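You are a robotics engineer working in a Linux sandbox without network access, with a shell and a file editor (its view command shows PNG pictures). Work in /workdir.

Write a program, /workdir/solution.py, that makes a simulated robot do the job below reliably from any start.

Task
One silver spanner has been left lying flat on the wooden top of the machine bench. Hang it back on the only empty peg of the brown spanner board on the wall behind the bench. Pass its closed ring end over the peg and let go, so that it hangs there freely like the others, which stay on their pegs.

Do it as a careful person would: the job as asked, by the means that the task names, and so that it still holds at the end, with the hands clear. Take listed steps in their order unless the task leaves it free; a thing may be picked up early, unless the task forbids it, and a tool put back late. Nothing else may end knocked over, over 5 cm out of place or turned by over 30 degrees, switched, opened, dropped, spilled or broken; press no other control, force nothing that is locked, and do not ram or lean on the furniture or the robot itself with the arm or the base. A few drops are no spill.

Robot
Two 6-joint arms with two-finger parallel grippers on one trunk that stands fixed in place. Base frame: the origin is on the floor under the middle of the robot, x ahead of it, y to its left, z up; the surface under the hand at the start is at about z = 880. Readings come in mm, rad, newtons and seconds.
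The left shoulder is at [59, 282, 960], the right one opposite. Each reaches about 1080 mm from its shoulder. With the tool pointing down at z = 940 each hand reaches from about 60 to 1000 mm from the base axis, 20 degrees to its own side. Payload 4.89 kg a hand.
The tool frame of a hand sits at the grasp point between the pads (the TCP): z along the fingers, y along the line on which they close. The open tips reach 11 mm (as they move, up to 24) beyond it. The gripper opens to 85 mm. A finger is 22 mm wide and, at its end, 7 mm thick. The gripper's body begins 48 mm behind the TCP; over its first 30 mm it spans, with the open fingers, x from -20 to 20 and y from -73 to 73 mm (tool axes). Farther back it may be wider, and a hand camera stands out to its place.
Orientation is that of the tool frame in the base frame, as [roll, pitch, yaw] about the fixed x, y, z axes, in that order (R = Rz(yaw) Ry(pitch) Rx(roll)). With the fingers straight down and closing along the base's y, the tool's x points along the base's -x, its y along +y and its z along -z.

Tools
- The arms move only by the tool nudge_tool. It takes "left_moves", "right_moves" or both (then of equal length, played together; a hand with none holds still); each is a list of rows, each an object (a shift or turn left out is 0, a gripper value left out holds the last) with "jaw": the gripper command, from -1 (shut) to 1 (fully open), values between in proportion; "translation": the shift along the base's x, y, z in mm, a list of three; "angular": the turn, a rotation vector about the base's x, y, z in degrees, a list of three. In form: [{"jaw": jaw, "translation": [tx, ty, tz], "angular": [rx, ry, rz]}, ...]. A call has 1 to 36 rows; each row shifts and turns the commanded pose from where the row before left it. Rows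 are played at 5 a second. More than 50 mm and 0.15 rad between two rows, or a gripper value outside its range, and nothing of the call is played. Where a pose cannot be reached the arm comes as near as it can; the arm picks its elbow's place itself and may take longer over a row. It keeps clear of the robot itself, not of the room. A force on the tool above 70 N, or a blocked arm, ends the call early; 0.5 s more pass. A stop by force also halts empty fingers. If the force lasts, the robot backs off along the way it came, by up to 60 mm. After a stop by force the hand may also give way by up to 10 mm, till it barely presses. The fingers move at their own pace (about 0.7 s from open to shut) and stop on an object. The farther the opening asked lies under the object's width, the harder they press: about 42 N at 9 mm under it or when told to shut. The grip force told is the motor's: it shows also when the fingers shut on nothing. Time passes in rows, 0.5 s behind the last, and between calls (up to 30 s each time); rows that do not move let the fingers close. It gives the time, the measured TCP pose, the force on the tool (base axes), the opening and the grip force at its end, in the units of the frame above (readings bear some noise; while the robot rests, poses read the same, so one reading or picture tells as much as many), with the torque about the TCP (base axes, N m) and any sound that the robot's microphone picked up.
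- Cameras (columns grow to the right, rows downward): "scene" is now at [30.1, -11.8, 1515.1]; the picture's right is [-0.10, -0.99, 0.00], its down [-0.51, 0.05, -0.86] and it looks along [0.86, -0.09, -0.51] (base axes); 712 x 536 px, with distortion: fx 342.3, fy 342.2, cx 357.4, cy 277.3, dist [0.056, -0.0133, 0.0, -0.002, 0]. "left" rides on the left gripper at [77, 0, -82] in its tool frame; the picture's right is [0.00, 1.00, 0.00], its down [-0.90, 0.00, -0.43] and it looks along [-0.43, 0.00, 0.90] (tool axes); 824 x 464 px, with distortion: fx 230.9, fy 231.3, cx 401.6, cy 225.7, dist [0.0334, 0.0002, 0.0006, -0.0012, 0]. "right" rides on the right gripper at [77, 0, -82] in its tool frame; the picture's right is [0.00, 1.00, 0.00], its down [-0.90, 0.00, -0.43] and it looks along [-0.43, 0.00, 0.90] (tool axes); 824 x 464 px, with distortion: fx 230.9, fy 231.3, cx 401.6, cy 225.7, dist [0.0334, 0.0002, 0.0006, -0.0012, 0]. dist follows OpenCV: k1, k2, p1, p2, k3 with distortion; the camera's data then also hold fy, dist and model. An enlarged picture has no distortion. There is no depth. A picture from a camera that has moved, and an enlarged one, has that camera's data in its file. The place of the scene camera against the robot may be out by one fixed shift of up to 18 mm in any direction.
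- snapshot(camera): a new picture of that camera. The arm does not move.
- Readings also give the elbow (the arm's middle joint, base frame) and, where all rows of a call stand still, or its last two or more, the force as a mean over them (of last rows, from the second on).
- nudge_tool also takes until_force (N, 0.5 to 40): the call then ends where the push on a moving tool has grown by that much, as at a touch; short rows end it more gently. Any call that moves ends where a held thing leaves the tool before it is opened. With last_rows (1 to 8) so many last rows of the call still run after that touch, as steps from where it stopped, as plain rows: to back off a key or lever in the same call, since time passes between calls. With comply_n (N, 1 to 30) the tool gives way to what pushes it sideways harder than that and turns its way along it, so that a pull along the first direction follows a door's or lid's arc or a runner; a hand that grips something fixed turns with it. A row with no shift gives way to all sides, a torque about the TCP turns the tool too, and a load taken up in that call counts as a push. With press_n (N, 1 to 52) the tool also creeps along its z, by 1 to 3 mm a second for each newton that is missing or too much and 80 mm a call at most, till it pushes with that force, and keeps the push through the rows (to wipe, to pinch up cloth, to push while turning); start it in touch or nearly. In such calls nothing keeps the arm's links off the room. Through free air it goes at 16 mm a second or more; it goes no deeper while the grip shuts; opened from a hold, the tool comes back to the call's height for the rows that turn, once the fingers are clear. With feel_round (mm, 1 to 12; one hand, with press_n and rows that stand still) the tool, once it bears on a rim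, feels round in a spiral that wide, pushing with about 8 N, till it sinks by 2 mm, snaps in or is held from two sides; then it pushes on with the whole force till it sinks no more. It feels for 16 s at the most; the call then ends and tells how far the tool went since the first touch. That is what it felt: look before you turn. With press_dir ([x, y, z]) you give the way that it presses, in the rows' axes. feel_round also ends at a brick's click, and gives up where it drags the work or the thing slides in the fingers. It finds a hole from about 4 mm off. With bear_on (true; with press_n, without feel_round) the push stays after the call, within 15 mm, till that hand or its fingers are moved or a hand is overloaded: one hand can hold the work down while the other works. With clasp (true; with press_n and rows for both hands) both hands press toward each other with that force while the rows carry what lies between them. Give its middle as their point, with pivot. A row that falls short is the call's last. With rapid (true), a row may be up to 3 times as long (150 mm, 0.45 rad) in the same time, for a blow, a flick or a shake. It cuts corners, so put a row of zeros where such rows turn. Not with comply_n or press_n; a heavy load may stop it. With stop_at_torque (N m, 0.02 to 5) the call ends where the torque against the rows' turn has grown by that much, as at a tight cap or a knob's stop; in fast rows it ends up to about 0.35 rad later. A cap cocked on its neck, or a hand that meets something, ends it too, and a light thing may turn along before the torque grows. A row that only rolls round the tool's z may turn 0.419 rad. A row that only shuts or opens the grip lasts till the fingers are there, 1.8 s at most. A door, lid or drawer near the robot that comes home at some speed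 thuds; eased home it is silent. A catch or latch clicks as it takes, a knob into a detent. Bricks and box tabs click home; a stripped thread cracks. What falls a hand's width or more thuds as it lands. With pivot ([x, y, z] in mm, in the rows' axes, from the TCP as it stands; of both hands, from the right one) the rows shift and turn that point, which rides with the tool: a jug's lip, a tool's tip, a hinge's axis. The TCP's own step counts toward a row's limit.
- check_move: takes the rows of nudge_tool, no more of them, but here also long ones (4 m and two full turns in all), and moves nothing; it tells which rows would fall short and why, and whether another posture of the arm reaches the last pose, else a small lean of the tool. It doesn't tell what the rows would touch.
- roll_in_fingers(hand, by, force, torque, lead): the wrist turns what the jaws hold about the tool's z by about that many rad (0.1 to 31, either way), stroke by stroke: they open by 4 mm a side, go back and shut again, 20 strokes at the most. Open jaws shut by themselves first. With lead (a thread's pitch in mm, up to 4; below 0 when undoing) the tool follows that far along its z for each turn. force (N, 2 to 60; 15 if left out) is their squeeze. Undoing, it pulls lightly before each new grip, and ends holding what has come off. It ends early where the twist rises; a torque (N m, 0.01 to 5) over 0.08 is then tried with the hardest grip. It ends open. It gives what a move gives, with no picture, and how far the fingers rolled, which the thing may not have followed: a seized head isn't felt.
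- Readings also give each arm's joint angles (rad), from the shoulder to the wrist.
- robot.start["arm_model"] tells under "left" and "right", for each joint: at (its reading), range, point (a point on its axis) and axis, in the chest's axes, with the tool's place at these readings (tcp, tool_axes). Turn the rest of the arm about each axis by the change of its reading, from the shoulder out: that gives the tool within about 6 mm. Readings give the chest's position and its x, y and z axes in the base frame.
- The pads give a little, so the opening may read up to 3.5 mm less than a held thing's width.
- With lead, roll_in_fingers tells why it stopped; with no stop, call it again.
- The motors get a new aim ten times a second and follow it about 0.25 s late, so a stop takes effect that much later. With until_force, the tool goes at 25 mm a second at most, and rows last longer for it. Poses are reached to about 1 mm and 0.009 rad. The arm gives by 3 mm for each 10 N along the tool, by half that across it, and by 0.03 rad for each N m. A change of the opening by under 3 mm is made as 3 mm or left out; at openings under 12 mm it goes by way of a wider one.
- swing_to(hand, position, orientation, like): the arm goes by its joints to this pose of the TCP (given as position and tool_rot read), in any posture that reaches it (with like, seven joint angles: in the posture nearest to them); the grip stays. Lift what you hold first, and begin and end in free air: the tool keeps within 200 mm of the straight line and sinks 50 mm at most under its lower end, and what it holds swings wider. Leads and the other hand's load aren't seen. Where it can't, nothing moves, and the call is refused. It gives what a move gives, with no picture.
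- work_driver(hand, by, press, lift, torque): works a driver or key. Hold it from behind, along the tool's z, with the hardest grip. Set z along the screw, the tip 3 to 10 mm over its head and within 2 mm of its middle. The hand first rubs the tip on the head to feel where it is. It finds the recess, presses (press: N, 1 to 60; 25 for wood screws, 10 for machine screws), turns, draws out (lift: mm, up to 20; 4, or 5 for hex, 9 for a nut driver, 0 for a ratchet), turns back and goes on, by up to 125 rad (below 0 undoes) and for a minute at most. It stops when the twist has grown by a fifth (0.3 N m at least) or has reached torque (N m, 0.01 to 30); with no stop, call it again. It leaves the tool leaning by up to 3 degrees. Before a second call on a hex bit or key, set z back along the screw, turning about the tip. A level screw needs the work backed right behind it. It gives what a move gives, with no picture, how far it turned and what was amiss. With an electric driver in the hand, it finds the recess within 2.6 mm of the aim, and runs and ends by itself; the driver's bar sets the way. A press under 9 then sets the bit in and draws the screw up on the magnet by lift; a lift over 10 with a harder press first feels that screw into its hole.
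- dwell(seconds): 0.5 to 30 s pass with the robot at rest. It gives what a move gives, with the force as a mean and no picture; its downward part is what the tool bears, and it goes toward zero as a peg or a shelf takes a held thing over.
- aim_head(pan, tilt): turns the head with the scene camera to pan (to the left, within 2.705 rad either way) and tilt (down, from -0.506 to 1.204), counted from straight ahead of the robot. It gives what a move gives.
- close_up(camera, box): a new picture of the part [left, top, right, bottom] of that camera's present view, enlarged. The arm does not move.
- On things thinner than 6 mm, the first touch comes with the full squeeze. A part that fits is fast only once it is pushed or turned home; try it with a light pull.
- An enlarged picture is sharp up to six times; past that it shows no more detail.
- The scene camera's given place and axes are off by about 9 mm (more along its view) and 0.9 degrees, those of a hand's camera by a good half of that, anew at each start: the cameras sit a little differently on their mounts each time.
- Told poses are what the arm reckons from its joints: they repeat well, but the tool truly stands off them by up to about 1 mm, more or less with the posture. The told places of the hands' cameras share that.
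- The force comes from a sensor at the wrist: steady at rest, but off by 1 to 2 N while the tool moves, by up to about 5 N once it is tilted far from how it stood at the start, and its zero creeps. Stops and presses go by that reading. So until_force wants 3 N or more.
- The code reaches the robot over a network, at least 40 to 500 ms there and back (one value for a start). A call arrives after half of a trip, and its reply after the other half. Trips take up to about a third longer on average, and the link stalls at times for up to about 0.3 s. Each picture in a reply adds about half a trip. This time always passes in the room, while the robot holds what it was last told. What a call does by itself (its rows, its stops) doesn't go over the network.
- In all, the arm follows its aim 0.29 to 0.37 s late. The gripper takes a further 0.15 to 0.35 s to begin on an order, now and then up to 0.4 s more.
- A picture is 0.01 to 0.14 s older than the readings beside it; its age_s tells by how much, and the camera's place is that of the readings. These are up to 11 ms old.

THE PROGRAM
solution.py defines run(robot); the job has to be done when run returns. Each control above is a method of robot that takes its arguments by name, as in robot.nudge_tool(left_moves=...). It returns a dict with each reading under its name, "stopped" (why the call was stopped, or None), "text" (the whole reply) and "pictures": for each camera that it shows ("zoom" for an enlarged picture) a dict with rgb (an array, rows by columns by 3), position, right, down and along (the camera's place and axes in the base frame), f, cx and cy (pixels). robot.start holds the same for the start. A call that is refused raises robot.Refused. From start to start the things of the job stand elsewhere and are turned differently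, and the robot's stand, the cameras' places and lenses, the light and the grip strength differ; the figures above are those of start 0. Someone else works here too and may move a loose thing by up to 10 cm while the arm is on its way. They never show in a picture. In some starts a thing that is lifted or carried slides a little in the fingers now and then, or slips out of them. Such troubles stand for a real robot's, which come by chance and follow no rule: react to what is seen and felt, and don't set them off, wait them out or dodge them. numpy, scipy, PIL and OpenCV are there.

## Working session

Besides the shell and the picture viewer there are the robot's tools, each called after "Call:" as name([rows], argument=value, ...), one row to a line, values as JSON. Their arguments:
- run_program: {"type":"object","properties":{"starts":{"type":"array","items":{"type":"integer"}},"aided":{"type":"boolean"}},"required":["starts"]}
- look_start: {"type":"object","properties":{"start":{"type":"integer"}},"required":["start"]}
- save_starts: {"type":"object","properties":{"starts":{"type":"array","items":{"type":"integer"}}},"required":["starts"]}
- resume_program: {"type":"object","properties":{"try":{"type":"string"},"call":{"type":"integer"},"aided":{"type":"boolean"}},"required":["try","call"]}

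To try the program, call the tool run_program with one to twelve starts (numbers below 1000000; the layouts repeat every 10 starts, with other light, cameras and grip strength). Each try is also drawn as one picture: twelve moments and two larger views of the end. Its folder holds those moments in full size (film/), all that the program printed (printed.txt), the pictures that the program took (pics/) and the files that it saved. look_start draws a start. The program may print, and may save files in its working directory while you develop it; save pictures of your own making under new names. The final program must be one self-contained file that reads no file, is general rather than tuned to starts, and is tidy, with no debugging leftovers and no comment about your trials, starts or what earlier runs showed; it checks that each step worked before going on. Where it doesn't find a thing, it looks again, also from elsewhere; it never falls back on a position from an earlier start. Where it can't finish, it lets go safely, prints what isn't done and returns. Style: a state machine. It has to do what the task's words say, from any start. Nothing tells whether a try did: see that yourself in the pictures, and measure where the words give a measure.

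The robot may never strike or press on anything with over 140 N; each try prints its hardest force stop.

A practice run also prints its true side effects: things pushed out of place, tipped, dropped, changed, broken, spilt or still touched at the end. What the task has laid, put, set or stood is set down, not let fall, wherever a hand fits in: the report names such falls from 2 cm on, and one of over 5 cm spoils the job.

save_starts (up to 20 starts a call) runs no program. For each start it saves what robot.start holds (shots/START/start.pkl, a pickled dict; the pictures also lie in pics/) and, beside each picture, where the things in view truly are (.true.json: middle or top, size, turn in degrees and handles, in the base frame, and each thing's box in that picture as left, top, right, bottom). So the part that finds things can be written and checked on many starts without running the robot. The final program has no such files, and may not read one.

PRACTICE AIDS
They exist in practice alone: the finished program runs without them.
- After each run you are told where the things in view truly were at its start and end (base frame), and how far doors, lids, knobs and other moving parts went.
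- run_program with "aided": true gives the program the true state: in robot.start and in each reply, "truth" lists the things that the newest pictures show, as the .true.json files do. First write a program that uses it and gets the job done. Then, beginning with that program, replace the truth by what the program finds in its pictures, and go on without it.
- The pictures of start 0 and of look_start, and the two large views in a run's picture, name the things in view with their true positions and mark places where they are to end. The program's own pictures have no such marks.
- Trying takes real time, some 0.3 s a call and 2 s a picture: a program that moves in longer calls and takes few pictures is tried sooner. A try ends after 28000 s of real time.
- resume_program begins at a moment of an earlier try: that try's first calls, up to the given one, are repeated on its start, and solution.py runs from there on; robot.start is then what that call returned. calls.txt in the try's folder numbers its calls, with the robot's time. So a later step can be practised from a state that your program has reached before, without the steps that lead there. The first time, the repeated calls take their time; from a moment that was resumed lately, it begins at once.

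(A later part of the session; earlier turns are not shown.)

```bash
cd /workdir && wc -l main.py tmp/dev.py && sed -n 1,480p main.py
```

```text
 1368 main.py
   35 tmp/dev.py
 1403 total
"""Hang the loose spanner on the empty peg of the spanner board.

Lengths are in mm and poses are 4 x 4 matrices in the robot's base frame, unless named otherwise.

Bench frame:   origin on the floor under the middle of the board's face, x into the wall, z up.
Spanner frame: origin in the middle of the ring, x from the jaw toward the ring, z through the ring
               and away from the viewer.
"""
import collections
import itertools

import cv2
import numpy as np
from scipy import ndimage
from scipy.spatial.transform import Rotation

# ------------------------------------------------------------------ the workplace, in the bench frame

BENCH_TOP, BENCH_FRONT = 880.0, -715.0
BOARD_HALF_WIDTH, BOARD_BOTTOM, BOARD_TOP = 350.0, 1200.0, 1580.0
PEG_ROOTS = np.array([[0.0, y, 1539.5] for y in np.linspace(295, -300, 8)])
PEG_AXIS = np.array([-np.cos(np.radians(10)), 0.0, np.sin(np.radians(10))])    # from root to tip
PEG_LENGTH, PEG_RADIUS = 50.0, 2.5
HANG_DEPTH = 27.0                                   # how far from the peg's tip the ring is left

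# What is bolted in place: boxes (x0, x1, y0, y1, z0, z1) and rods (end, end, radius).
MACHINE_BOXES = np.array([
    (-588, -308, -120, 80, 880, 915),               # press: foot
    (-575, -421, -97, 57, 880, 930),                # press: work ring
    (-578, -548, -140, 100, 880, 891),              # press: front bolts
    (-348, -318, -140, 100, 880, 891),              # press: rear bolts
    (-398, -303, -55, 15, 880, 1220),               # press: column
    (-533, -388, -65, 25, 1120, 1222),              # press: head
    (-478, -428, -80, -62, 1145, 1195),             # press: lever boss
    (-515, -481, -38, -2, 1050, 1305),              # press: ram
    (-558, -340, -655, -345, 880, 1086),            # bath
    (-576, -340, -655, -345, 880, 945),             # bath: controls
    (-538, -508, -670, -330, 880, 891),             # bath: front bolts
    (-388, -358, -670, -330, 880, 891),             # bath: rear bolts
    (-550, -521, -565, -435, 880, 1128),            # bath: handle
    (-560, -190, -1300, -748, 880, 1250),           # oven
    (-640, 0, 342, 620, 880, 1620),                 # drill press
    (0, 100, -3000, 3000, 0, 3000),                 # wall and board
    (-70, 100, -3000, 3000, 1595, 1720),            # cable duct
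    (-300, 100, -3000, 3000, 1740, 3000),           # shelf
], float)
MACHINE_RODS = [
    ((-453, -83, 1170), (-453, -63, 1170), 16),     # press: lever hub
    ((-453, -88, 1170), (-383, -88, 1326), 8),      # press: lever
    ((-383, -88, 1326), (-320, -88, 1475), 15),     # press: lever grip
]
# Where loose things stand or hang; the hand enters these only after a close look.
CROWDED_BOXES = np.array([
    (-715, 0, -3000, 3000, 0, 975),                 # on the bench
    (-320, -150, -780, -580, 880, 1060),            # behind the bath
    (-52, 0, -350, 350, 1200, 1580),                # on the board
], float)
# Middles of the patches that are searched for the spanner, and open places to set it down on.
SEARCH_SPOTS = np.array([(-560, -200, 880), (-370, -230, 880), (-170, -220, 880), (-170, 100, 880),
                         (-170, -520, 880), (-640, -560, 880), (-560, 170, 880), (-450, -500, 1086)], float)
OPEN_SPOTS = np.array([(-200, -240, 880), (-650, -300, 880), (-200, -400, 880), (-650, -20, 880)], float)
ROBOT_BOXES = np.array([(-150, 120, -230, 230, 0, 1060), (-120, 100, -100, 100, 0, 1620)], float)

# ------------------------------------------------------------------ the spanner and the hand

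RING_OUTER, RING_INNER, HALF_THICK = 12.9, 7.8, 3.5
SHANK_HALF_WIDTH = 6.2
SPANNER_MIDDLE = np.array([-83.0, 0.0, 0.0])
SPANNER_AXIS = np.linspace((0, 0, 0), (-167, 0, 0), 8)      # from the ring to the jaw
FINGERTIP = 24.2                                    # beyond the TCP, when nearly shut
FULL_OPENING, NOTHING_HELD = 85.0, 2.5
HOVER = 125.0                                       # fingertips this far over a grasp clear the bench
DRAG_LENGTH = 45.0
ROCK_HEIGHT, ROCKS = 8.0, 6                         # fingertips over the bench, and rocks to and fro
HUNG = 0.15                                         # the least evidence of a shank below a peg
UP = np.array([0.0, 0.0, 1.0])


class Setback(Exception):
    """A step did not work out."""


# ------------------------------------------------------------------ geometry

def unit(v):
    return v / np.linalg.norm(v, axis=-1, keepdims=True)


def pose(position=(0, 0, 0), turn=(0, 0, 0)):
    """Poses from positions and rotation vectors in degrees."""
    position, turn = np.broadcast_arrays(np.asarray(position, float), np.asarray(turn, float))
    out = np.zeros(position.shape[:-1] + (4, 4))
    matrices = Rotation.from_rotvec(np.radians(turn).reshape(-1, 3)).as_matrix()
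    out[..., :3, :3] = matrices.reshape(position.shape + (3,))
    out[..., :3, 3], out[..., 3, 3] = position, 1
    return out


def pose_from_axes(position, x, z):
    """The pose with this z axis whose x axis is as near to x as it can be."""
    z = unit(np.asarray(z, float))
    y = unit(np.cross(z, x))
    out = np.eye(4)
    out[:3] = np.column_stack([np.cross(y, z), y, z, position])
    return out


def place(frame, points):
    """Points given in a frame (or in each of many frames), in the frame's parent."""
    points = np.asarray(points, float)
    origin = frame[..., :3, 3] if points.ndim == 1 else frame[..., None, :3, 3]
    return points @ np.swapaxes(frame[..., :3, :3], -1, -2) + origin


def shifted(frame, shift):
    return pose(shift) @ frame


def difference(a, b):
    """Shift and rotation vector (rad) that take pose a to pose b."""
    turn = b[..., :3, :3] @ np.swapaxes(a[..., :3, :3], -1, -2)
    return b[..., :3, 3] - a[..., :3, 3], Rotation.from_matrix(turn).as_rotvec()


def box_distance(points, boxes):
    """Signed distance of each point to the nearest box."""
    nearest, axes = np.full(points.shape[:-1], np.inf), np.moveaxis(points, -1, 0)
    for box in boxes:
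        beyond = np.array([np.maximum(low - axis, axis - high) for axis, (low, high) in zip(axes, box.reshape(-1, 2))])
        outside = np.sqrt((np.maximum(beyond, 0) ** 2).sum(axis=0))
        nearest = np.minimum(nearest, outside + np.minimum(beyond.max(axis=0), 0))
    return nearest


def machine_distance(points):
    """Distance of points in the bench frame to the nearest fixed machine."""
    nearest = box_distance(points, MACHINE_BOXES)
    for a, b, radius in MACHINE_RODS:
        a, along = np.array(a, float), np.subtract(b, a, dtype=float)
        share = np.clip((points - a) @ along / (along @ along), 0, 1)
        nearest = np.minimum(nearest, np.linalg.norm(points - a - share[..., None] * along, axis=-1) - radius)
    return nearest


def climb(score, start, spread, rounds=12, samples=160):
    """Maximise a score that takes many parameter rows at once (cross-entropy method)."""
    random = np.random.default_rng(0)
    best = mean = np.asarray(start, float)
    spread = np.asarray(spread, float)
    cover = np.eye(len(best))
    for _ in range(rounds):
        trials = mean + spread * random.multivariate_normal(np.zeros(len(best)), cover, samples)
        trials[0] = best
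        elite = trials[np.argsort(score(trials))[-samples // 8:]]
        steps = (elite - mean) / np.maximum(spread, 1e-9)
        cover = 0.3 * cover + 0.7 * steps.T @ steps / len(elite)
        best, mean = elite[-1], elite.mean(axis=0)
    return best


# ------------------------------------------------------------------ pictures

class View:
    """A picture with its camera, corrected by the camera's mount error if that is known."""

    def __init__(self, picture, mount=np.eye(4), finger_line=np.inf):
        self.rgb = picture["rgb"]
        self.pose = pose_from_axes(picture["position"], picture["right"], picture["along"]) @ mount
        self.focal = np.array([picture["f"], picture.get("fy", picture["f"])])
        self.centre = np.array([picture["cx"], picture["cy"]]) - 0.5
        self.dist = np.array(picture.get("dist", np.zeros(5)), float)
        self.finger_line = finger_line              # below this slope the fingers hide the scene
        self.edge_fields = {}

    @property
    def origin(self):
        return self.pose[:3, 3]

    def project(self, points):
        """Pixels of points, and whether the picture shows them."""
        local = (points - self.origin) @ self.pose[:3, :3]
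        depth = np.maximum(local[..., 2], 1e-3)
        x, y = np.clip(local[..., 0] / depth, -3, 3), np.clip(local[..., 1] / depth, -3, 3)
        k1, k2, p1, p2, k3 = self.dist
        r2 = x * x + y * y
        gain = 1 + r2 * (k1 + r2 * (k2 + r2 * k3))
        u = (x * gain + 2 * p1 * x * y + p2 * (r2 + 2 * x * x)) * self.focal[0] + self.centre[0]
        v = (y * gain + p1 * (r2 + 2 * y * y) + 2 * p2 * x * y) * self.focal[1] + self.centre[1]
        rows, columns = self.rgb.shape[:2]
        seen = ((local[..., 2] > 1) & (r2 < 4) & (y < self.finger_line)
                & (u > 1) & (u < columns - 2) & (v > 1) & (v < rows - 2))
        return np.stack([u, v], axis=-1), seen

    def rays(self, pixels):
        """Unit directions, in the camera's own axes, through pixels."""
        flat = (np.asarray(pixels, float).reshape(-1, 1, 2) - self.centre) / self.focal
        flat = cv2.undistortPoints(flat, np.eye(3), self.dist)[:, 0]
        return unit(np.column_stack([flat, np.ones(len(flat))]))

    def sample(self, image, points):
        """An image's values where points appear (zero where they don't), and where they do."""
        pixels, seen = self.project(points)
        flat = np.where(seen[..., None], pixels, -9).reshape(-1, 2).astype(np.float32)
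        count = len(flat)
        sheet = np.pad(flat, ((0, -count % 1024), (0, 0))).reshape(-1, 1024, 2)
        values = cv2.remap(image, sheet, None, cv2.INTER_LINEAR).reshape(sheet.size // 2, -1)[:count]
        return values.reshape(seen.shape + image.shape[2:]), seen

    def box_round(self, points):
        """The box to enlarge so that these points are in the picture."""
        pixels = self.project(np.reshape(points, (-1, 3)))[0]
        size = np.array(self.rgb.shape[1::-1])
        low, high = np.clip(pixels.min(axis=0), 0, size), np.clip(pixels.max(axis=0), 0, size)
        span = size * np.clip(((high - low) / size).max(), 0.2, 1)
        corner = np.clip((low + high - span) / 2, 0, size - span)
        return [int(value) for value in (*corner, *(corner + span))]

    def pixel_size(self, point):
        return (point - self.origin) @ self.pose[:3, 2] / self.focal[0]

    def warmth(self, blur=1.0):
        """Log ratio of red to blue: high on wood, board and red paint, low on pale and grey things."""
        rgb = cv2.GaussianBlur(self.rgb.astype(np.float32), (0, 0), blur) + 6
        return np.log(rgb[..., 0] / rgb[..., 2])

    def edges(self, points, tangents, blur=0):
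        """How clearly (-1 to 1) an edge runs through each point along its tangent, and which are seen."""
        if 0 not in self.edge_fields:
            self.edge_fields[0] = edge_field(self.rgb)
        if blur not in self.edge_fields:
            self.edge_fields[blur] = cv2.GaussianBlur(self.edge_fields[0], (0, 0), blur)
        field, seen = self.sample(self.edge_fields[blur], points)
        step = self.project(points + tangents)[0] - self.project(points)[0]
        du, dv = step[..., 0], step[..., 1]
        response = field[..., 0] * (dv * dv - du * du) - field[..., 1] * 2 * du * dv
        return response / (du * du + dv * dv + 1e-9), seen


def edge_field(rgb):
    """Sharp colour edges as doubled-angle vectors whose length saturates toward 1."""
    image = np.log(cv2.GaussianBlur(rgb.astype(np.float32), (0, 0), 0.9) + 20)
    image -= cv2.GaussianBlur(image, (0, 0), 4)
    gx, gy = (cv2.Sobel(image, cv2.CV_32F, dx, 1 - dx) / 8 for dx in (1, 0))
    strength = np.sqrt((gx * gx + gy * gy).mean(axis=2))
    scale = 1 / (strength * (strength + 0.03) + 1e-9)
    return np.dstack([(gx * gx - gy * gy).mean(axis=2) * scale, (2 * gx * gy).mean(axis=2) * scale])


class Outline:
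    """The sharp edges of a thing, in named parts; each part has rows of a point and its tangent."""

    def __init__(self, two_faced=False, **parts):
        self.two_faced = two_faced                  # the edges are those of whichever face a camera sees
        self.points, self.tangents = np.hsplit(np.vstack(list(parts.values())), 2)
        names = np.repeat(list(parts), [len(rows) for rows in parts.values()])
        self.parts = {name: names == name for name in parts}

    def response(self, view, frames, blur):
        """The edge response at each point for each frame, and how far the view counts there (0 to 1)."""
        weight = 1.0
        if self.two_faced:
            facing = (unit(frames[..., :3, 3] - view.origin) * frames[..., :3, 2]).sum(axis=-1, keepdims=True)
            frames = np.where(facing[..., None] < 0, frames @ HALF_ROLL, frames)
            weight = np.clip(5 * abs(facing) - 0.5, 0, 1)       # seen edge-on, any line would fit
        tangents = self.tangents @ np.swapaxes(frames[..., :3, :3], -1, -2)
        response, seen = view.edges(place(frames, self.points), tangents, blur)
        return response * weight, seen * weight

    def score(self, views, frames, slack=0.0):
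        """The mean edge response for each frame, if edges may be off by about a slack."""
        middle = np.mean(np.reshape(frames[..., :3, 3], (-1, 3)), axis=0)
        blurs = [round(2 * min(slack / abs(view.pixel_size(middle)), 20)) / 2 for view in views]
        return np.mean([self.response(view, frames, blur)[0].mean(axis=-1) for view, blur in zip(views, blurs)], axis=0)

    def best(self, views, frames, slack):
        return frames[np.argmax(self.score(views, frames, slack))]

    def fit(self, views, guess, spread, pivot):
        """Refine a pose by shifts (mm) and turns about the pivot (degrees) of about the given spread."""
        def frames(rows):
            return guess @ pose(pivot) @ pose(rows[..., :3], rows[..., 3:]) @ pose(-np.asarray(pivot))

        def score(rows):
            unlikely = ((rows / np.maximum(spread, 1e-9))[:, 3:] ** 2).sum(axis=1)
            return self.score(views, frames(rows), 0.45 * share * max(spread[:2])) - 0.0005 * unlikely

        best, spread = np.zeros(6), np.array(spread, float)
        for share in (1, 0.45, 0.2):
            best = climb(score, best, spread * np.repeat([share, share ** 0.5], 3), rounds=10)
        return frames(best)

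    def clarity(self, views, frame):
        """The mean edge response of each part, as far as it is in the pictures."""
        response, seen = np.sum([self.response(view, frame, 0) for view in views], axis=0)
        return {name: response[part].sum() / max(seen[part].sum(), part.sum() / 2) for name, part in self.parts.items()}


def line(a, b, count):
    points = np.linspace(a, b, count)
    return np.hstack([points, np.tile(unit(points[-1] - points[0]), (count, 1))])


def twin_lines(*lines):
    """Lines and their mirror images across the plane y = 0."""
    rows = np.vstack([line(*one) for one in lines])
    return np.vstack([rows, rows * (1, -1, 1, 1, -1, 1)])


def circle(radius, z, count):
    angles = np.linspace(0, 2 * np.pi, count, endpoint=False)
    cos, sin, zero = np.cos(angles), np.sin(angles), np.zeros(count)
    return np.column_stack([radius * cos, radius * sin, zero + z, -sin, cos, zero])


def bolt_tab(x, outer, inner):
    """The three free edges of a tab by which a machine is bolted to the bench."""
    z = BENCH_TOP + 2.5
    return np.vstack([line((x - 13, outer, z), (x + 13, outer, z), 12),
                      *(line((x + side, outer, z), (x + side, inner, z), 7) for side in (-15.3, 15.3))])


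def grid(*axes):
    """All combinations of the values, one to a row."""
    return np.array(list(itertools.product(*axes)), float)


HALF_ROLL = pose(turn=(180, 0, 0))
OPEN_PADS = Outline(                                # in the tool frame
    sides=twin_lines(((11, 49.25, -24), (11, 49.25, 5), 24), ((11, 44.1, -24), (11, 44.1, 5), 24),
                     ((-10.75, 42.6, -24), (-10.75, 42.6, 5), 24)),
    ends=twin_lines(((-5, 42.6, 11.15), (5, 42.6, 11.15), 8), ((11, 45, 8.05), (11, 48.5, 8.05), 6),
                    ((11, 44.7, -26), (11, 48.2, -26), 6), ((6.95, 44.7, -26), (6.95, 48.2, -26), 6)))
FIXTURES = Outline(                                 # in the bench frame
    work_ring=np.vstack([circle(77, 930, 60), circle(64.3, 930, 60)]) + (-498, -20, 0, 0, 0, 0),
    press_bolts=np.vstack([bolt_tab(-563, -140, -126), bolt_tab(-333, -140, -126)]),
    bath_bolts=np.vstack([bolt_tab(-523, -330, -344), bolt_tab(-373, -330, -344)]))
SPANNER = Outline(
    two_faced=True,
    ring=np.vstack([circle(RING_OUTER, -HALF_THICK, 36), circle(RING_INNER, -HALF_THICK, 28)]),
    shank=twin_lines(((-17, 4.7, -2.5), (-146, 4.7, -2.5), 26), ((-19, 6.2, -1), (-144, 6.2, -1), 14)),
    label=twin_lines(((-59.6, 1, -2.5), (-59.6, 3.5, -2.5), 3), ((-80, 1, -2.5), (-80, 3.5, -2.5), 3)),
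    jaw=twin_lines(((-152, 12.4, -2), (-177, 12.4, -2), 8), ((-164, 8.3, -2), (-177, 8.3, -2), 5),
                   ((-161, 1, -2.5), (-161, 7, -2.5), 3), ((-148.5, 8, -2), (-148.5, 11, -2), 2)))


# ------------------------------------------------------------------ finding the board and its pegs

def board_outline(margin, count):
    """Points round the board's outline, a margin outside it, in the bench frame; one row a side."""
    half, low, high = BOARD_HALF_WIDTH + margin, BOARD_BOTTOM - margin, BOARD_TOP + margin
    corners = np.array([(0, -half, low), (0, half, low), (0, half, high), (0, -half, high)])
    share = np.linspace(0.06, 0.94, count)[:, None]
    return np.stack([a + share * (b - a) for a, b in zip(corners, np.roll(corners, -1, axis=0))])


def board_contrast(view, brown, frames, margin, count):
    """For each frame and side of the board: brown just inside the outline, and not outside (0 to 1)."""
    (inner, seen_in), (outer, seen_out) = (
        view.sample(brown, place(frames, board_outline(m, count).reshape(-1, 3))) for m in (-margin, margin))
    return ((inner - outer) * (seen_in & seen_out)).reshape(-1, 4, count).mean(axis=2)


def brown_mask(view):
    """How brown each pixel is (0 to 1); the gaps that hung tools leave in brown areas are filled."""
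    rgb = cv2.GaussianBlur(view.rgb.astype(np.float32), (0, 0), 0.7)
    warm, chroma = view.warmth(0.7) > 0.55, rgb[..., 0] - rgb[..., 2]
    brown = np.clip(chroma / np.maximum(cv2.dilate(chroma * warm, np.ones((7, 7))), 45), 0, 1)
    brown *= cv2.dilate(warm.astype(np.uint8), np.ones((5, 5)))
    return np.maximum(brown, ndimage.binary_erosion(ndimage.binary_fill_holes(brown > 0.5), iterations=2))


def board_score(contrast):
    """One of the upright sides may be hidden, so the weaker one counts little."""
    bottom, left, top, right = np.moveaxis(contrast, -1, 0)
    return bottom + top + np.maximum(left, right) + 0.25 * np.minimum(left, right)


def fit_board(view, guess, spread, margins):
    """Refine a bench frame on the board's outline; returns it and the contrast of each side.

    The fit may also raise and tilt the board a little, which stands for the camera's own errors.
    """
    brown, spread = brown_mask(view), np.array(spread, float)
    middle = pose((0, 0, (BOARD_BOTTOM + BOARD_TOP) / 2))

    def frames(rows):
        return guess @ middle @ pose(rows[..., :3], rows[..., 3:]) @ np.linalg.inv(middle)

    def score(rows):
        unlikely = ((rows / spread)[:, 2:5] ** 2).sum(axis=1)
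        return board_score(board_contrast(view, soft, frames(rows), margin, 30)) - 0.01 * unlikely

    best = np.zeros(6)
    for margin in margins:
        soft = cv2.GaussianBlur(brown, (0, 0), max(0.7, 0.8 * margin / view.pixel_size(place(guess @ middle, UP))))
        best = climb(score, best, spread * margin / margins[0], rounds=15)
    return frames(best * (1, 1, 0, 0, 0, 1)), board_contrast(view, brown, frames(best)[None], 3 * margins[-1], 30)[0]


def find_board(view):
    """A rough bench frame from a picture of the head's camera, or None."""
    ranges, bearings = grid(np.arange(650, 1500, 30), np.radians(np.arange(-80, 80, 1.5))).T
    origins = np.column_stack([ranges * np.cos(bearings), ranges * np.sin(bearings), 0 * ranges])
    brown, guesses = cv2.GaussianBlur(brown_mask(view), (0, 0), 4), []
    for heading in range(-72, 73, 8):
        frames = pose(origins, (0, 0, heading))
        scores = board_score(board_contrast(view, brown, frames, 25, 9))
        guesses.append((scores.max(), frames[np.argmax(scores)]))
    guesses.sort(key=lambda guess: -guess[0])
    fits = [fit_board(view, guess, (25, 25, 12, 0.7, 0.7, 4), (12, 6, 2.5)) for _, guess in guesses[:6]]
    frame, (bottom, left, top, right) = max(fits, key=lambda fit: board_score(fit[1]))
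    return frame if min(bottom, top, max(left, right)) > 0.35 else None


def hung_evidence(view, bench):
    """For each peg, how clearly the two edges of a shank run down below it (nan if out of sight)."""
    drop = np.linspace(25, 115, 30)
    aside, half_width = np.hsplit(grid(np.arange(-9, 9.1, 0.5), np.arange(4, 10, 0.5)), 2)
    evidence = []
    for root in PEG_ROOTS:
        ring = root + (PEG_LENGTH - HANG_DEPTH) * PEG_AXIS
        sides = []
        for sign in (-1, 1):
            offsets = np.stack(np.broadcast_arrays(0.0, aside + sign * half_width, -drop), axis=-1)
            response, seen = view.edges(place(bench, ring + offsets), UP)
            sides.append(response.mean(axis=1) if seen.mean() > 0.9 else np.nan)
        evidence.append(np.max(np.minimum(*sides)))
    return np.array(evidence)


def find_peg_tip(view, expected, within):
    """The direction in which the peg's pale end face is seen, near where it is expected."""
    size = view.pixel_size(expected)
    blue = np.log(view.rgb[..., 2].astype(np.float32) + 20)
    radius = PEG_RADIUS / size
    blobs = cv2.GaussianBlur(blue, (0, 0), 0.55 * radius) - cv2.GaussianBlur(blue, (0, 0), 1.1 * radius)
    rows, columns = np.indices(blue.shape)
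    u, v = view.project(expected)[0]
    blobs[np.hypot(columns - u, rows - v) > within / size] = -1
    row, column = np.unravel_index(np.argmax(blobs), blobs.shape)
    if blobs[row, column] < 0.15:
        raise Setback("the peg's tip is not to be seen")
    near = np.hypot(columns - column, rows - row) < 1.6 * radius
    face = near & (blue > (blue[row, column] + np.percentile(blue[near], 25)) / 2)
    return view.pose[:3, :3] @ view.rays([columns[face].mean(), rows[face].mean()])[0]


def meet(origins, directions):
    """The point nearest to several rays, and its greatest distance from them."""
    across = [np.eye(3) - np.outer(d, d) for d in directions]
    point = np.linalg.solve(sum(across), sum(a @ o for a, o in zip(across, origins)))
    return point, max(np.linalg.norm(a @ (point - o)) for a, o in zip(across, origins))


# ------------------------------------------------------------------ finding the spanner

def is_spanner(parts):
    return parts["ring"] > 0.2 and parts["shank"] > 0.2 and parts["ring"] + parts["shank"] > 0.55


def find_bars(view, spot, count=7):
    """The ends of the clearest straight edges of about a shank's length, as seen on the spot's level."""
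    along, aside = np.arange(-330, 330, 5), np.arange(-330, 330)
    plane = grid(along, aside, [HALF_THICK]).reshape(len(along), len(aside), 3)
    peaks = []
    for frame in pose(spot, np.outer(np.arange(0, 180, 2), UP)):
        points = place(frame, plane)
        response = ndimage.uniform_filter1d(view.edges(points, frame[:3, 0], 0.5)[0], 22, axis=0, mode="constant")
        score = response - np.maximum(np.roll(response, 29, axis=0), np.roll(response, -29, axis=0)).clip(0)
        found = (score > 0.25) & (score == ndimage.maximum_filter(score, 25))
        peaks += [(value, point, frame[:3, 0]) for value, point in zip(score[found], points[found])]
    bars = []
    for _, middle, direction in sorted(peaks, key=lambda peak: -peak[0]):
        if len(bars) < count and all(np.linalg.norm(middle - ends.mean(axis=0)) > 35 for ends in bars):
            bars.append(middle + np.outer((-55, 55), direction))
    return bars


def lift_bar(ends, view, others):
    """Where along its lines of sight a bar may be: on the level, or where the other views have an edge too."""
```

```bash
cd /workdir && sed -n 480,930p main.py
```

```text
    """Where along its lines of sight a bar may be: on the level, or where the other views have an edge too."""
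    heights = grid(*[np.arange(-2.5, 170, 2.5)] * 2)
    rays = view.origin - ends
    bars = ends + heights[..., None] * rays / rays[:, 2:]
    points = np.linspace(bars[:, 0], bars[:, 1], 16, axis=1)
    tangents = unit(bars[:, 1:] - bars[:, :1])
    score = np.mean([other.edges(points, tangents, 1)[0].mean(axis=1) for other in others], axis=0)
    score -= 0.0003 * heights.min(axis=1)
    lifted = [ends]
    while len(lifted) < 4 and score.max() > 0.2:
        lifted.append(bars[np.argmax(score)])
        score[abs(heights - heights[np.argmax(score)]).max(axis=1) < 10] = 0
    return lifted


def detect_spanner(views, spot):
    """Search views of a spot for the spanner, however it lies; returns its pose or None."""
    slide, turn, roll = grid(np.arange(-39, 40, 3), (0, 180), np.arange(0, 180, 30)).T
    about_bar = pose(np.outer(slide, (1, 0, 0)), np.outer(turn, UP)) @ pose(turn=np.outer(roll, (1, 0, 0)))
    about_bar = np.concatenate([shifted(about_bar, (0, aside, 0)) for aside in (-5, 0, 5)]) @ pose(-SPANNER_MIDDLE)
    guesses = []
    for view in views:
        for ends in find_bars(view, spot):
            for a, b in lift_bar(ends, view, [other for other in views if other is not view]):
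                bar = pose_from_axes((a + b) / 2, b - a, np.cross(b - a, np.cross(b - a, UP)))
                guesses.append(SPANNER.best(views, bar @ about_bar, 1.5))
    guesses.sort(key=lambda guess: -SPANNER.score(views, guess, 1.5))
    fits = [SPANNER.fit(views, guess, (3, 3, 3, 12, 2.5, 1.5), SPANNER_MIDDLE) for guess in guesses[:6]]
    fits = [fit for fit in fits if is_spanner(SPANNER.clarity(views, fit))
            and place(fit, SPANNER_AXIS)[:, 2].min() > BENCH_TOP - 10]
    return max(fits, key=lambda fit: SPANNER.clarity(views, fit)["ring"], default=None)


def face_up(spanner):
    """The same spanner with its frame's z axis downward, and exactly level if it lies flat on the bench."""
    spanner = spanner if spanner[2, 2] < 0 else spanner @ HALF_ROLL
    middle = place(spanner, SPANNER_MIDDLE)
    if abs(place(spanner, SPANNER_AXIS)[:, 2] - BENCH_TOP - HALF_THICK).max() < 3.5 and abs(spanner[2, 1]) < 0.2:
        return pose_from_axes((*middle[:2], BENCH_TOP + HALF_THICK), spanner[:3, 0], -UP) @ pose(-SPANNER_MIDDLE)
    return spanner


class Clutter:
    """The loose things round the spanner: the space that looks pale, not like wood or paint, in every view."""

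    CELL, REACH, HEIGHT = 2.0, 170, 110

    def __init__(self, views, spanner, wood_warmth):
        spot = np.append(place(spanner, SPANNER_MIDDLE)[:2], BENCH_TOP)
        self.corner = spot + (-self.REACH, -self.REACH, self.CELL)
        across, up = np.arange(0, 2 * self.REACH, self.CELL), np.arange(0, self.HEIGHT, self.CELL)
        cells = self.corner + np.stack(np.meshgrid(across, across, up, indexing="ij"), axis=-1)
        filled, witnessed = np.ones(cells.shape[:3], bool), np.zeros(cells.shape[:3], bool)
        for view in views:
            pale = ndimage.binary_opening(view.warmth(1.2) < wood_warmth - 0.42, iterations=2)
            pale, seen = view.sample(fill_small_holes(pale, 45 / view.pixel_size(spot)).astype(np.float32), cells)
            filled &= (pale > 0.5) | ~seen
            witnessed |= seen
        from_above = place(np.linalg.inv(pose_from_axes(spanner[:3, 3], spanner[:3, 0], UP)), cells[:, :, 0])
        shadow = np.array([(-150, 0, -9, 9), (-16, 16, -16, 16), (-183, -146, -15, 15)])
        filled[:, :, 0] &= witnessed[:, :, 0] & (box_distance(from_above[..., :2], shadow) > 0)
        filled = np.logical_and.accumulate(filled, axis=2)      # things stand on the bench
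        filled[0, 0, 0] = True
        self.field = ndimage.distance_transform_edt(~filled, sampling=self.CELL) - self.CELL / 2

    def distance(self, points):
        index = np.moveaxis((points - self.corner) / self.CELL, -1, 0)
        index[2] = np.maximum(index[2], 0)
        return ndimage.map_coordinates(self.field, index, order=1, cval=np.inf)


def fill_small_holes(mask, width):
    holes, _ = ndimage.label(ndimage.binary_fill_holes(mask) & ~mask)
    return mask | ((holes > 0) & (np.bincount(holes.ravel())[holes] < width ** 2))


# ------------------------------------------------------------------ the arm

def hand_spheres(opening):
    """Spheres (x, y, z, radius) in the tool frame that cover the hand."""
    half = opening / 2
    finger = [(x, half + y, z, 1) for x in (-10, 0, 10) for y in (1, 6.5) for z in (FINGERTIP - 1, 15, -12)]
    finger += [(x, half + 13, z, 1) for x in (-7, 7) for z in (14, 4, -6, -16)]
    finger += [(x, half + 7.5, z, 7) for x in (-13, 13) for z in (-22, -35, -48)]
    finger += [(x, y, z, 7.5) for x in (-7, 7) for y, z in np.linspace((half + 27, -28), (62, -75), 6)]
    body = [(0, 0, -68, 22), (0, 0, -100, 42), (0, 0, -130, 41), (0, 0, -160, 41),
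            (80, 0, -102, 22), (52, 0, -118, 12), (-42, 0, -97, 21), (-42, 0, -117, 21)]
    finger = np.array(finger, float)
    return np.vstack([finger, finger * (1, -1, 1, 1), body])


def spanner_spheres(held):
    """Spheres in the tool frame that cover a held spanner."""
    return np.column_stack([place(held, SPANNER_AXIS), np.full(len(SPANNER_AXIS), 15)])


class Kinematics:
    """One arm's forward and inverse kinematics, for many rows of joint angles at once."""

    JOINTS = [0, 1, 3, 4, 5, 6]                     # the readings hold one joint that never moves

    def __init__(self, start, side):
        model = start["arm_model"][side]
        chest = np.eye(4)
        chest[:3] = np.column_stack([*start["chest axes"], start["chest position"]])
        self.rest = np.array(model["at"])[self.JOINTS]
        self.points = place(chest, np.array(model["point"])[self.JOINTS])
        self.axes = unit(np.array(model["axis"])[self.JOINTS] @ chest[:3, :3].T)
        self.rest_tool = chest @ pose_from_axes(model["tcp"], model["tool_axes"][0], model["tool_axes"][2])
        self.limits = np.array(model["range"])[self.JOINTS] + (0.025, -0.025)
        self.limits[2, 0] = 0.2                     # keep off the stretched elbow
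        self.limits[4] = np.sort(np.sign(self.rest[4]) * np.array([0.35, np.pi - 0.35]))    # and the flat wrist
        self.link_spheres = self.cover_links()

    def cover_links(self):
        """For each link between shoulder and flange, spheres that cover it in the rest posture."""
        _, shoulder, elbow, wrist1, wrist2, flange = self.points
        inward = unit(wrist2 - wrist1)
        inner_elbow = elbow + inward * ((shoulder - elbow) @ inward)
        back = -self.rest_tool[:3, 2]
        wrist3 = flange + back * ((wrist2 - flange) @ back)

        def chain(a, b, radius, count):
            return np.column_stack([np.linspace(a, b, count), np.full(count, radius)])

        return {1: np.vstack([chain((shoulder + inner_elbow) / 2, inner_elbow, 62, 4),
                              chain(inner_elbow + 20 * inward, elbow, 66, 4)]),
                2: np.vstack([chain(elbow, wrist1, 50, 9), chain(wrist1 - 25 * inward, wrist1 + 40 * inward, 46, 3)]),
                3: chain(wrist2 - 25 * unit(wrist3 - wrist2), wrist3, 45, 5),
                4: chain(wrist3 + 25 * back, flange - 20 * back, 42, 7)}

    def links(self, joints):
        """How each link is moved from its rest posture."""
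        moved, out = np.eye(4), []
        for i, (point, axis) in enumerate(zip(self.points, self.axes)):
            moved = moved @ pose(point, np.degrees(joints[..., i, None] - self.rest[i]) * axis) @ pose(-point)
            out.append(moved)
        return out

    def tool(self, joints):
        return self.links(joints)[-1] @ self.rest_tool

    def spheres(self, joints, on_tool):
        """Centres and radii of the spheres of the links and of those on the tool, and each one's link."""
        links = self.links(joints)
        groups = [(links[i], spheres, i) for i, spheres in self.link_spheres.items()]
        groups.append((links[-1] @ self.rest_tool, on_tool, 5))
        return (np.concatenate([place(frame, spheres[:, :3]) for frame, spheres, _ in groups], axis=-2),
                np.concatenate([spheres[:, 3] for _, spheres, _ in groups]),
                np.concatenate([np.full(len(spheres), i) for _, spheres, i in groups]))

    def solve(self, tools):
        """Joint angles for tool poses, with elbow and wrist as in the rest posture, and which are in reach."""
        joints = np.tile(self.rest, (len(tools), 1))
        for _ in range(60):
            links = self.links(joints)
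            now = links[-1] @ self.rest_tool
            miss = np.hstack([tools[:, :3, 3] - now[:, :3, 3], 250 * (tools[:, :3, 2] - now[:, :3, 2])])
            columns = []
            for link, point, axis in zip(links[:5], self.points, self.axes):
                axis = link[:, :3, :3] @ axis
                columns.append(np.hstack([np.cross(axis, now[:, :3, 3] - place(link, point)),
                                          250 * np.cross(axis, now[:, :3, 2])]))
            rows = np.stack(columns, axis=1)
            step = np.linalg.solve(rows @ rows.swapaxes(1, 2) + 100 * np.eye(5), rows @ miss[..., None])[..., 0]
            step *= 0.2 / np.maximum(abs(step).max(axis=1, keepdims=True), 0.2)
            joints[:, :5] = np.clip(joints[:, :5] + step, *self.limits[:5].T)
        roll = (difference(now, tools)[1] * (links[-1][:, :3, :3] @ self.axes[5])).sum(axis=1)
        joints[:, 5] = (joints[:, 5] + roll + np.pi) % (2 * np.pi) - np.pi
        rolls_there = (joints[:, 5] > self.limits[5, 0]) & (joints[:, 5] < self.limits[5, 1])
        return joints, (np.linalg.norm(miss, axis=1) < 0.5) & rolls_there


class Arm:
    """One arm with its hand and camera: looks, and moves that keep clear of the workplace."""

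    def __init__(self, robot, side, bench):
        self.robot, self.side, self.bench = robot, side, bench
        self.kinematics = Kinematics(robot.start, side)
        self.read(robot.start)
        self.told_camera = np.linalg.inv(self.tool) @ View(robot.start["pictures"][side]).pose
        self.mount = np.eye(4)
        self.held = None                            # the spanner's pose in the tool frame, while gripped
        self.margin = 50.0                          # room to keep in passing; less once the bench is measured
        now, other = robot.dwell(seconds=0.5), "left" if side == "right" else "right"
        self.read(now)
        self.other_arm = Kinematics(robot.start, other).spheres(
            np.array(now[f"{other}_joint angles"])[Kinematics.JOINTS], np.array([(0, 0, 0, 60), (0, 0, -90, 100)]))[:2]

    def read(self, reply):
        self.tool = pose(reply[f"{self.side}_position"],
                         Rotation.from_euler("xyz", reply[f"{self.side}_tool_rot"]).as_rotvec(degrees=True))
        self.joints = np.array(reply[f"{self.side}_joint angles"])[Kinematics.JOINTS]
        self.opening = reply[f"{self.side}_grip_width"]

    # --- the camera

    @property
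    def camera(self):
        """The camera's pose in the tool frame."""
        return self.told_camera @ self.mount

    @property
    def finger_line(self):
        """The slope, in the camera's axes, below which the fingers hide the scene."""
        _, down, along = place(np.linalg.inv(self.camera), (14, 0, FINGERTIP))
        return down / along

    def close_up(self, points):
        """An enlarged view that takes in these points."""
        whole = View(self.robot.start["pictures"][self.side])
        whole.pose = self.tool @ self.camera
        picture = self.robot.close_up(camera=self.side, box=whole.box_round(points))["pictures"]["zoom"]
        return View(picture, self.mount, self.finger_line)

    def calibrate(self):
        """Learn how the camera sits on its mount from where it sees the open fingers; tells whether it could."""
        self.set_opening(FULL_OPENING)
        view = self.close_up(place(self.tool, grid((-25, 25), (-64, 64), (-26, 15))))
        view.finger_line = np.inf
        steps = np.arange(-18, 18.1, 1.5)
        tool = OPEN_PADS.best([view], view.pose @ np.linalg.inv(self.camera) @ pose(grid(steps, steps, steps)), 0.7)
        tool = OPEN_PADS.fit([view], tool, (1, 1, 1, 0.4, 0.4, 0.4), (5, 0, -8))
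        if OPEN_PADS.score([view], tool) < 0.5:
            return False
        self.mount = np.linalg.inv(tool @ self.told_camera) @ view.pose
        return True

    # --- room to move

    def clearance(self, joints, crowded=True, opening=None):
        """The least room between the arm, with what it holds, and everything else."""
        on_tool = hand_spheres(self.opening if opening is None else opening)
        if self.held is not None and crowded:
            on_tool = np.vstack([on_tool, spanner_spheres(self.held)])
        centres, radii, link = self.kinematics.spheres(joints, on_tool)
        on_bench = place(np.linalg.inv(self.bench), centres)
        room = machine_distance(on_bench)
        if crowded:
            room = np.minimum(room, box_distance(on_bench, CROWDED_BOXES))
        room[..., link > 1] = np.minimum(room, box_distance(centres, ROBOT_BOXES))[..., link > 1]
        least = (room - radii).min(axis=-1)
        bulky = (link > 2) & (radii > 10)
        others = [self.other_arm, (centres[..., link == 1, :], radii[link == 1])]
        for other_centres, other_radii in others:
            gaps = np.linalg.norm(centres[..., bulky, None, :] - other_centres[..., None, :, :], axis=-1)
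            least = np.minimum(least, (gaps - radii[bulky, None] - other_radii).min(axis=(-1, -2)))
        return least

    def passable(self, a, b, ends, end_room):
        """Whether the straight joint paths from rows a to rows b keep their margin, less near tight ends."""
        a, b = np.broadcast_arrays(np.atleast_2d(a), np.atleast_2d(b))
        path = np.linspace(a, b, int(abs(b - a)[:, :5].max() / 0.04) + 12, axis=1)
        from_ends = np.linalg.norm(self.kinematics.tool(path)[..., None, :3, 3] - ends, axis=-1)
        wanted = np.minimum(self.margin, (end_room - 3 + 0.12 * from_ends).min(axis=-1))
        return (self.clearance(path) >= wanted).all(axis=1)

    def route(self, goal):
        """Joint waypoints from here to the goal."""
        both = np.array([self.joints, goal])
        ends = (self.kinematics.tool(both)[:, :3, 3], self.clearance(both))
        if self.passable(self.joints, goal, *ends)[0]:
            return [goal]
        random = np.random.default_rng(0)
        for scatter in (0.1, 0.2, 0.35, 0.5, 0.7):
            vias = self.joints + random.random((120, 1)) * (goal - self.joints) + random.normal(0, scatter, (120, 6))
            vias = np.clip(vias, *self.kinematics.limits.T)
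            vias = vias[self.clearance(vias) >= self.margin]
            vias = vias[np.argsort(np.linalg.norm(vias[:, None] - both, axis=-1).sum(axis=1))][:40]
            if len(vias):
                first, last = self.passable(self.joints, vias, *ends), self.passable(vias, goal, *ends)
                if (first & last).any():
                    return [vias[first & last][0], goal]
                for a, b in itertools.product(vias[first][:4], vias[last][:4]):
                    if self.passable(a, b, *ends)[0]:
                        return [a, b, goal]
        raise Setback("there is no clear way for the arm")

    # --- moves

    def play(self, rows, **stops):
        """Play rows and let the arm settle; tells whether a touch ended them early."""
        opening = self.opening
        reply = self.robot.nudge_tool(**{f"{self.side}_moves": rows + [{}, {}]}, **stops)
        self.read(reply)
        if self.held is not None and (self.opening < NOTHING_HELD or abs(self.opening - opening) > 2.5):
            raise Setback("the spanner has slipped in the fingers")
        if reply["stopped"] and not stops:
            raise Setback(f"the arm was stopped: {reply['stopped']}")
        return bool(reply["stopped"])

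    def follow(self, path, step, **stops):
        """Follow a dense path of poses, at most a step a row, easing in and out."""
        shift, turn = difference(path[:-1], path[1:])
        effort = np.maximum(np.linalg.norm(shift, axis=1) / step, np.linalg.norm(turn, axis=1) / 0.11)
        done = np.r_[0, np.cumsum(effort)]
        count = int(done[-1]) + 3
        pace = np.minimum(np.minimum(np.arange(count) + 1, count - np.arange(count)), 3)
        marks = np.searchsorted(done, done[-1] * np.cumsum(pace) / pace.sum()).clip(0, len(path) - 1)
        marks[-1] = len(path) - 1
        for chunk in np.array_split(marks, (count + 33) // 34):
            poses = np.concatenate([[self.tool], path[chunk]])
            rows = [{"translation": shift.tolist(), "angular": np.degrees(turn).tolist()}
                    for shift, turn in zip(*difference(poses[:-1], poses[1:]))]
            if self.play(rows, **stops):
                return True
        return False

    def straight(self, goal, step=20.0, **stops):
        """Move the tool in a straight line; tells whether a touch ended the move early."""
        shift, turn = difference(self.tool, goal)
        share = np.linspace(0, 1, 400)[:, None]
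        path = pose(turn=share * np.degrees(turn)) @ self.tool
        path[:, :3, 3] = self.tool[:3, 3] + share * shift
        return self.follow(path, step, **stops)

    def settle_at(self, goal, **stops):
        """Move to a nearby pose as exactly as the arm can."""
        for _ in range(3):
            shift, turn = difference(self.tool, goal)
            if np.linalg.norm(shift) < 0.6 and np.linalg.norm(turn) < 0.007:
                return
            if self.straight(goal, 8.0, **stops):
                raise Setback("the hand met something")
        if np.linalg.norm(difference(self.tool, goal)[0]) > 3:
            raise Setback("the hand does not get where it should")

    def travel(self, goal):
        """Go to these joint angles on a clear route."""
        for waypoint in self.route(goal):
            self.follow(self.kinematics.tool(np.linspace(self.joints, waypoint, 600)), 32.0)
            if abs(self.joints - waypoint).max() > 0.15:
                raise Setback("the arm did not reach its waypoint")

    def travel_to_any(self, tools, room=None):
        """Go to the nearest of these tool poses that is in reach and clear; tells whether there is one."""
        joints, in_reach = self.kinematics.solve(tools)
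        joints = joints[in_reach & (self.clearance(joints) >= (self.margin if room is None else room))]
        if len(joints):
            self.travel(joints[np.argmin(np.linalg.norm((joints - self.joints) * (2, 2, 2, 1, 1, 1), axis=1))])
        return len(joints) > 0

    def look(self, eye, target, tops=None):
        """Bring the camera to the eye, with the target above the fingers; tells whether it could.

        The tops are the directions that may be up in the picture; any will do if none are given.
        """
        if tops is None:
            around = pose_from_axes(eye, (0.3, 0.9, 0.3), target - eye)
            tops = (around @ pose(turn=np.outer(np.arange(0, 360, 20), UP)))[:, :3, 0]
        gazes = np.array([pose_from_axes(eye, top, target - eye) for top in tops])
        return self.travel_to_any(gazes @ pose(turn=(0, 8, 0)) @ pose(-self.camera[:3, 3]))

    def withdraw(self, direction):
        """Move straight in a direction until the hand is out of the crowded places."""
        goals = shifted(self.tool, np.outer(np.arange(0, 160, 10), direction))
        joints, in_reach = self.kinematics.solve(goals)
        room = np.where(np.logical_and.accumulate(in_reach), self.clearance(joints), -np.inf)
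        steps = np.argmax(np.minimum(room, 20))
        if steps and self.straight(goals[steps], 6.0, until_force=15):
            raise Setback("the hand met something on its way out")

    # --- the fingers

    def set_opening(self, opening, rows=1):
        """Move the fingers to an opening, spread over so many rows."""
        self.held = None
        widths = np.linspace(self.opening, opening, rows + 1)[1:]
        self.play([{"jaw": float(np.clip(2 * width / FULL_OPENING - 1, -1, 1))} for width in widths] + [{}, {}])


# ------------------------------------------------------------------ planning

Grasp = collections.namedtuple("Grasp", "held opening hangs rocks")
Drag = collections.namedtuple("Drag", "tool shift")


def plan_hanging(arm, peg_tip, held):
    """The tool pose that has the ring of a spanner held this way well on the peg, or None."""
    tilts = grid((0, -6, 6, -10, 10, -14, 14), (0, -5, 5), (0, -4, 4, -8, 8, -12, 12, -16, 16))
    upright = pose_from_axes(np.zeros(3), UP, (1, 0, 0))
    ring = place(np.linalg.inv(arm.bench), peg_tip) - HANG_DEPTH * PEG_AXIS
    tools = arm.bench @ pose(ring, tilts * UP) @ pose(turn=tilts * (1, 1, 0)) @ upright @ np.linalg.inv(held)
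    joints, in_reach = arm.kinematics.solve(shifted(tools, 3 * UP))
    usable = in_reach & (arm.clearance(joints, crowded=False, opening=2 * SHANK_HALF_WIDTH) > 8)
    cost = abs(tilts) @ (1, 2, 1) + 80 * np.maximum(0.38 - joints[:, 2], 0)
    return tools[np.argmin(np.where(usable, cost, np.inf))] if usable.any() else None


def ring_in_sight(arm, held):
    """Whether the hand's camera sees the ring of a spanner held this way, and some of its shank."""
    _, down, along = place(np.linalg.inv(arm.camera) @ held, [(6, 0, 0), (-22, 0, 0)]).T
    return held[0, 0] > 0 and down[0] / along[0] > -0.92 and down[1] / along[1] < arm.finger_line


def room_for_hand(arm, tools, opening, clutter):
    """For each tool pose, the least room between the hand and the things on the bench."""
    spheres = hand_spheres(opening)
    centres = place(tools, spheres[:, :3])
    machines = machine_distance(place(np.linalg.inv(arm.bench), centres))
    room = (np.minimum(machines, clutter.distance(centres)) - spheres[:, 3]).min(axis=1)
    return np.where((centres[..., 2] - spheres[:, 3]).min(axis=1) > BENCH_TOP - 1.5, room, -np.inf)


def can_come_down(arm, tool, opening):
    """Whether the arm can lower its hand straight down to this pose."""
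    joints, in_reach = arm.kinematics.solve(shifted(tool, np.outer(np.linspace(5, HOVER, 8), UP)))
    return (in_reach.all() and abs(np.diff(joints, axis=0)).max() < 0.5
            and arm.clearance(joints, crowded=False, opening=opening).min() > 0.7)


def rocked(tool, angles):
    """The poses of a hand raised a little from a grasp and rocked about its fingertips, along the shank."""
    turns = pose(FINGERTIP * UP, np.outer(angles, (0, 1, 0))) @ pose(-FINGERTIP * UP)
    return shifted(tool @ turns, ROCK_HEIGHT * UP)


def rocking_range(arm, tool, clutter):
    """The angles between which there is room to rock the hand at this grasp, or None."""
    limits = []
    for angles in (np.arange(0, -27, -2), np.arange(0, 27, 2)):
        tools = rocked(tool, angles)
        joints, in_reach = arm.kinematics.solve(tools)
        room = np.minimum(room_for_hand(arm, tools, 2 * SHANK_HALF_WIDTH, clutter),
                          arm.clearance(joints, crowded=False, opening=2 * SHANK_HALF_WIDTH))
        limits.append(angles[max(np.logical_and.accumulate(in_reach & (room > 3)).sum() - 2, 0)])
    return limits if limits[0] <= -12 and limits[1] >= 12 and limits[1] - limits[0] >= 32 else None


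def failed_before(tools, failures):
    """For each tool pose, how many earlier failures were at about that pose."""
    gaps = [difference(failure, tools) for failure in failures]
    return sum((np.linalg.norm(shift, axis=1) < 18) & (np.linalg.norm(turn, axis=1) < 0.25) for shift, turn in gaps)


def plan_grasp(arm, spanner, clutter, peg_tip, failures):
    """The grasp across the shank, with room for the fingers, that best suits the hanging; or None."""
    along, flip, tilt, lean = grid(np.arange(28, 136, 4), (0, 180), (0, -10, 10, -20, 20, -35, 35), (0, -5, 5)).T
    zero = np.zeros_like(along)
    turns = pose(turn=np.outer(flip, UP)) @ pose(turn=np.column_stack([lean, tilt, zero]))
    rough = spanner @ pose(np.column_stack([-along, zero, zero])) @ turns @ pose(-FINGERTIP * UP)
    in_reach = arm.kinematics.solve(rough)[1]
    dislike = 0.025 * abs(along - 88) + 0.12 * abs(tilt) + 0.3 * abs(lean) + 5 * failed_before(rough, failures)
    heights = place(spanner, SPANNER_AXIS)[:, 2] - BENCH_TOP
    flat, support = heights.max() < 2 * HALF_THICK, 5 * UP * (heights.min() > 20)      # or it lies on a machine
    options = []
    for gaps in itertools.product((2.2, 3.2, 4.5, 6), repeat=2):
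        opening = 2 * SHANK_HALF_WIDTH + sum(gaps)
        raised = 11 * abs(np.sin(np.radians(tilt))) + (opening / 2 + 7) * abs(np.sin(np.radians(lean)))
        tips = np.column_stack([-along, zero + (gaps[1] - gaps[0]) / 2, HALF_THICK - raised])
        tools = pose(tips) @ turns @ pose(-FINGERTIP * UP)
```

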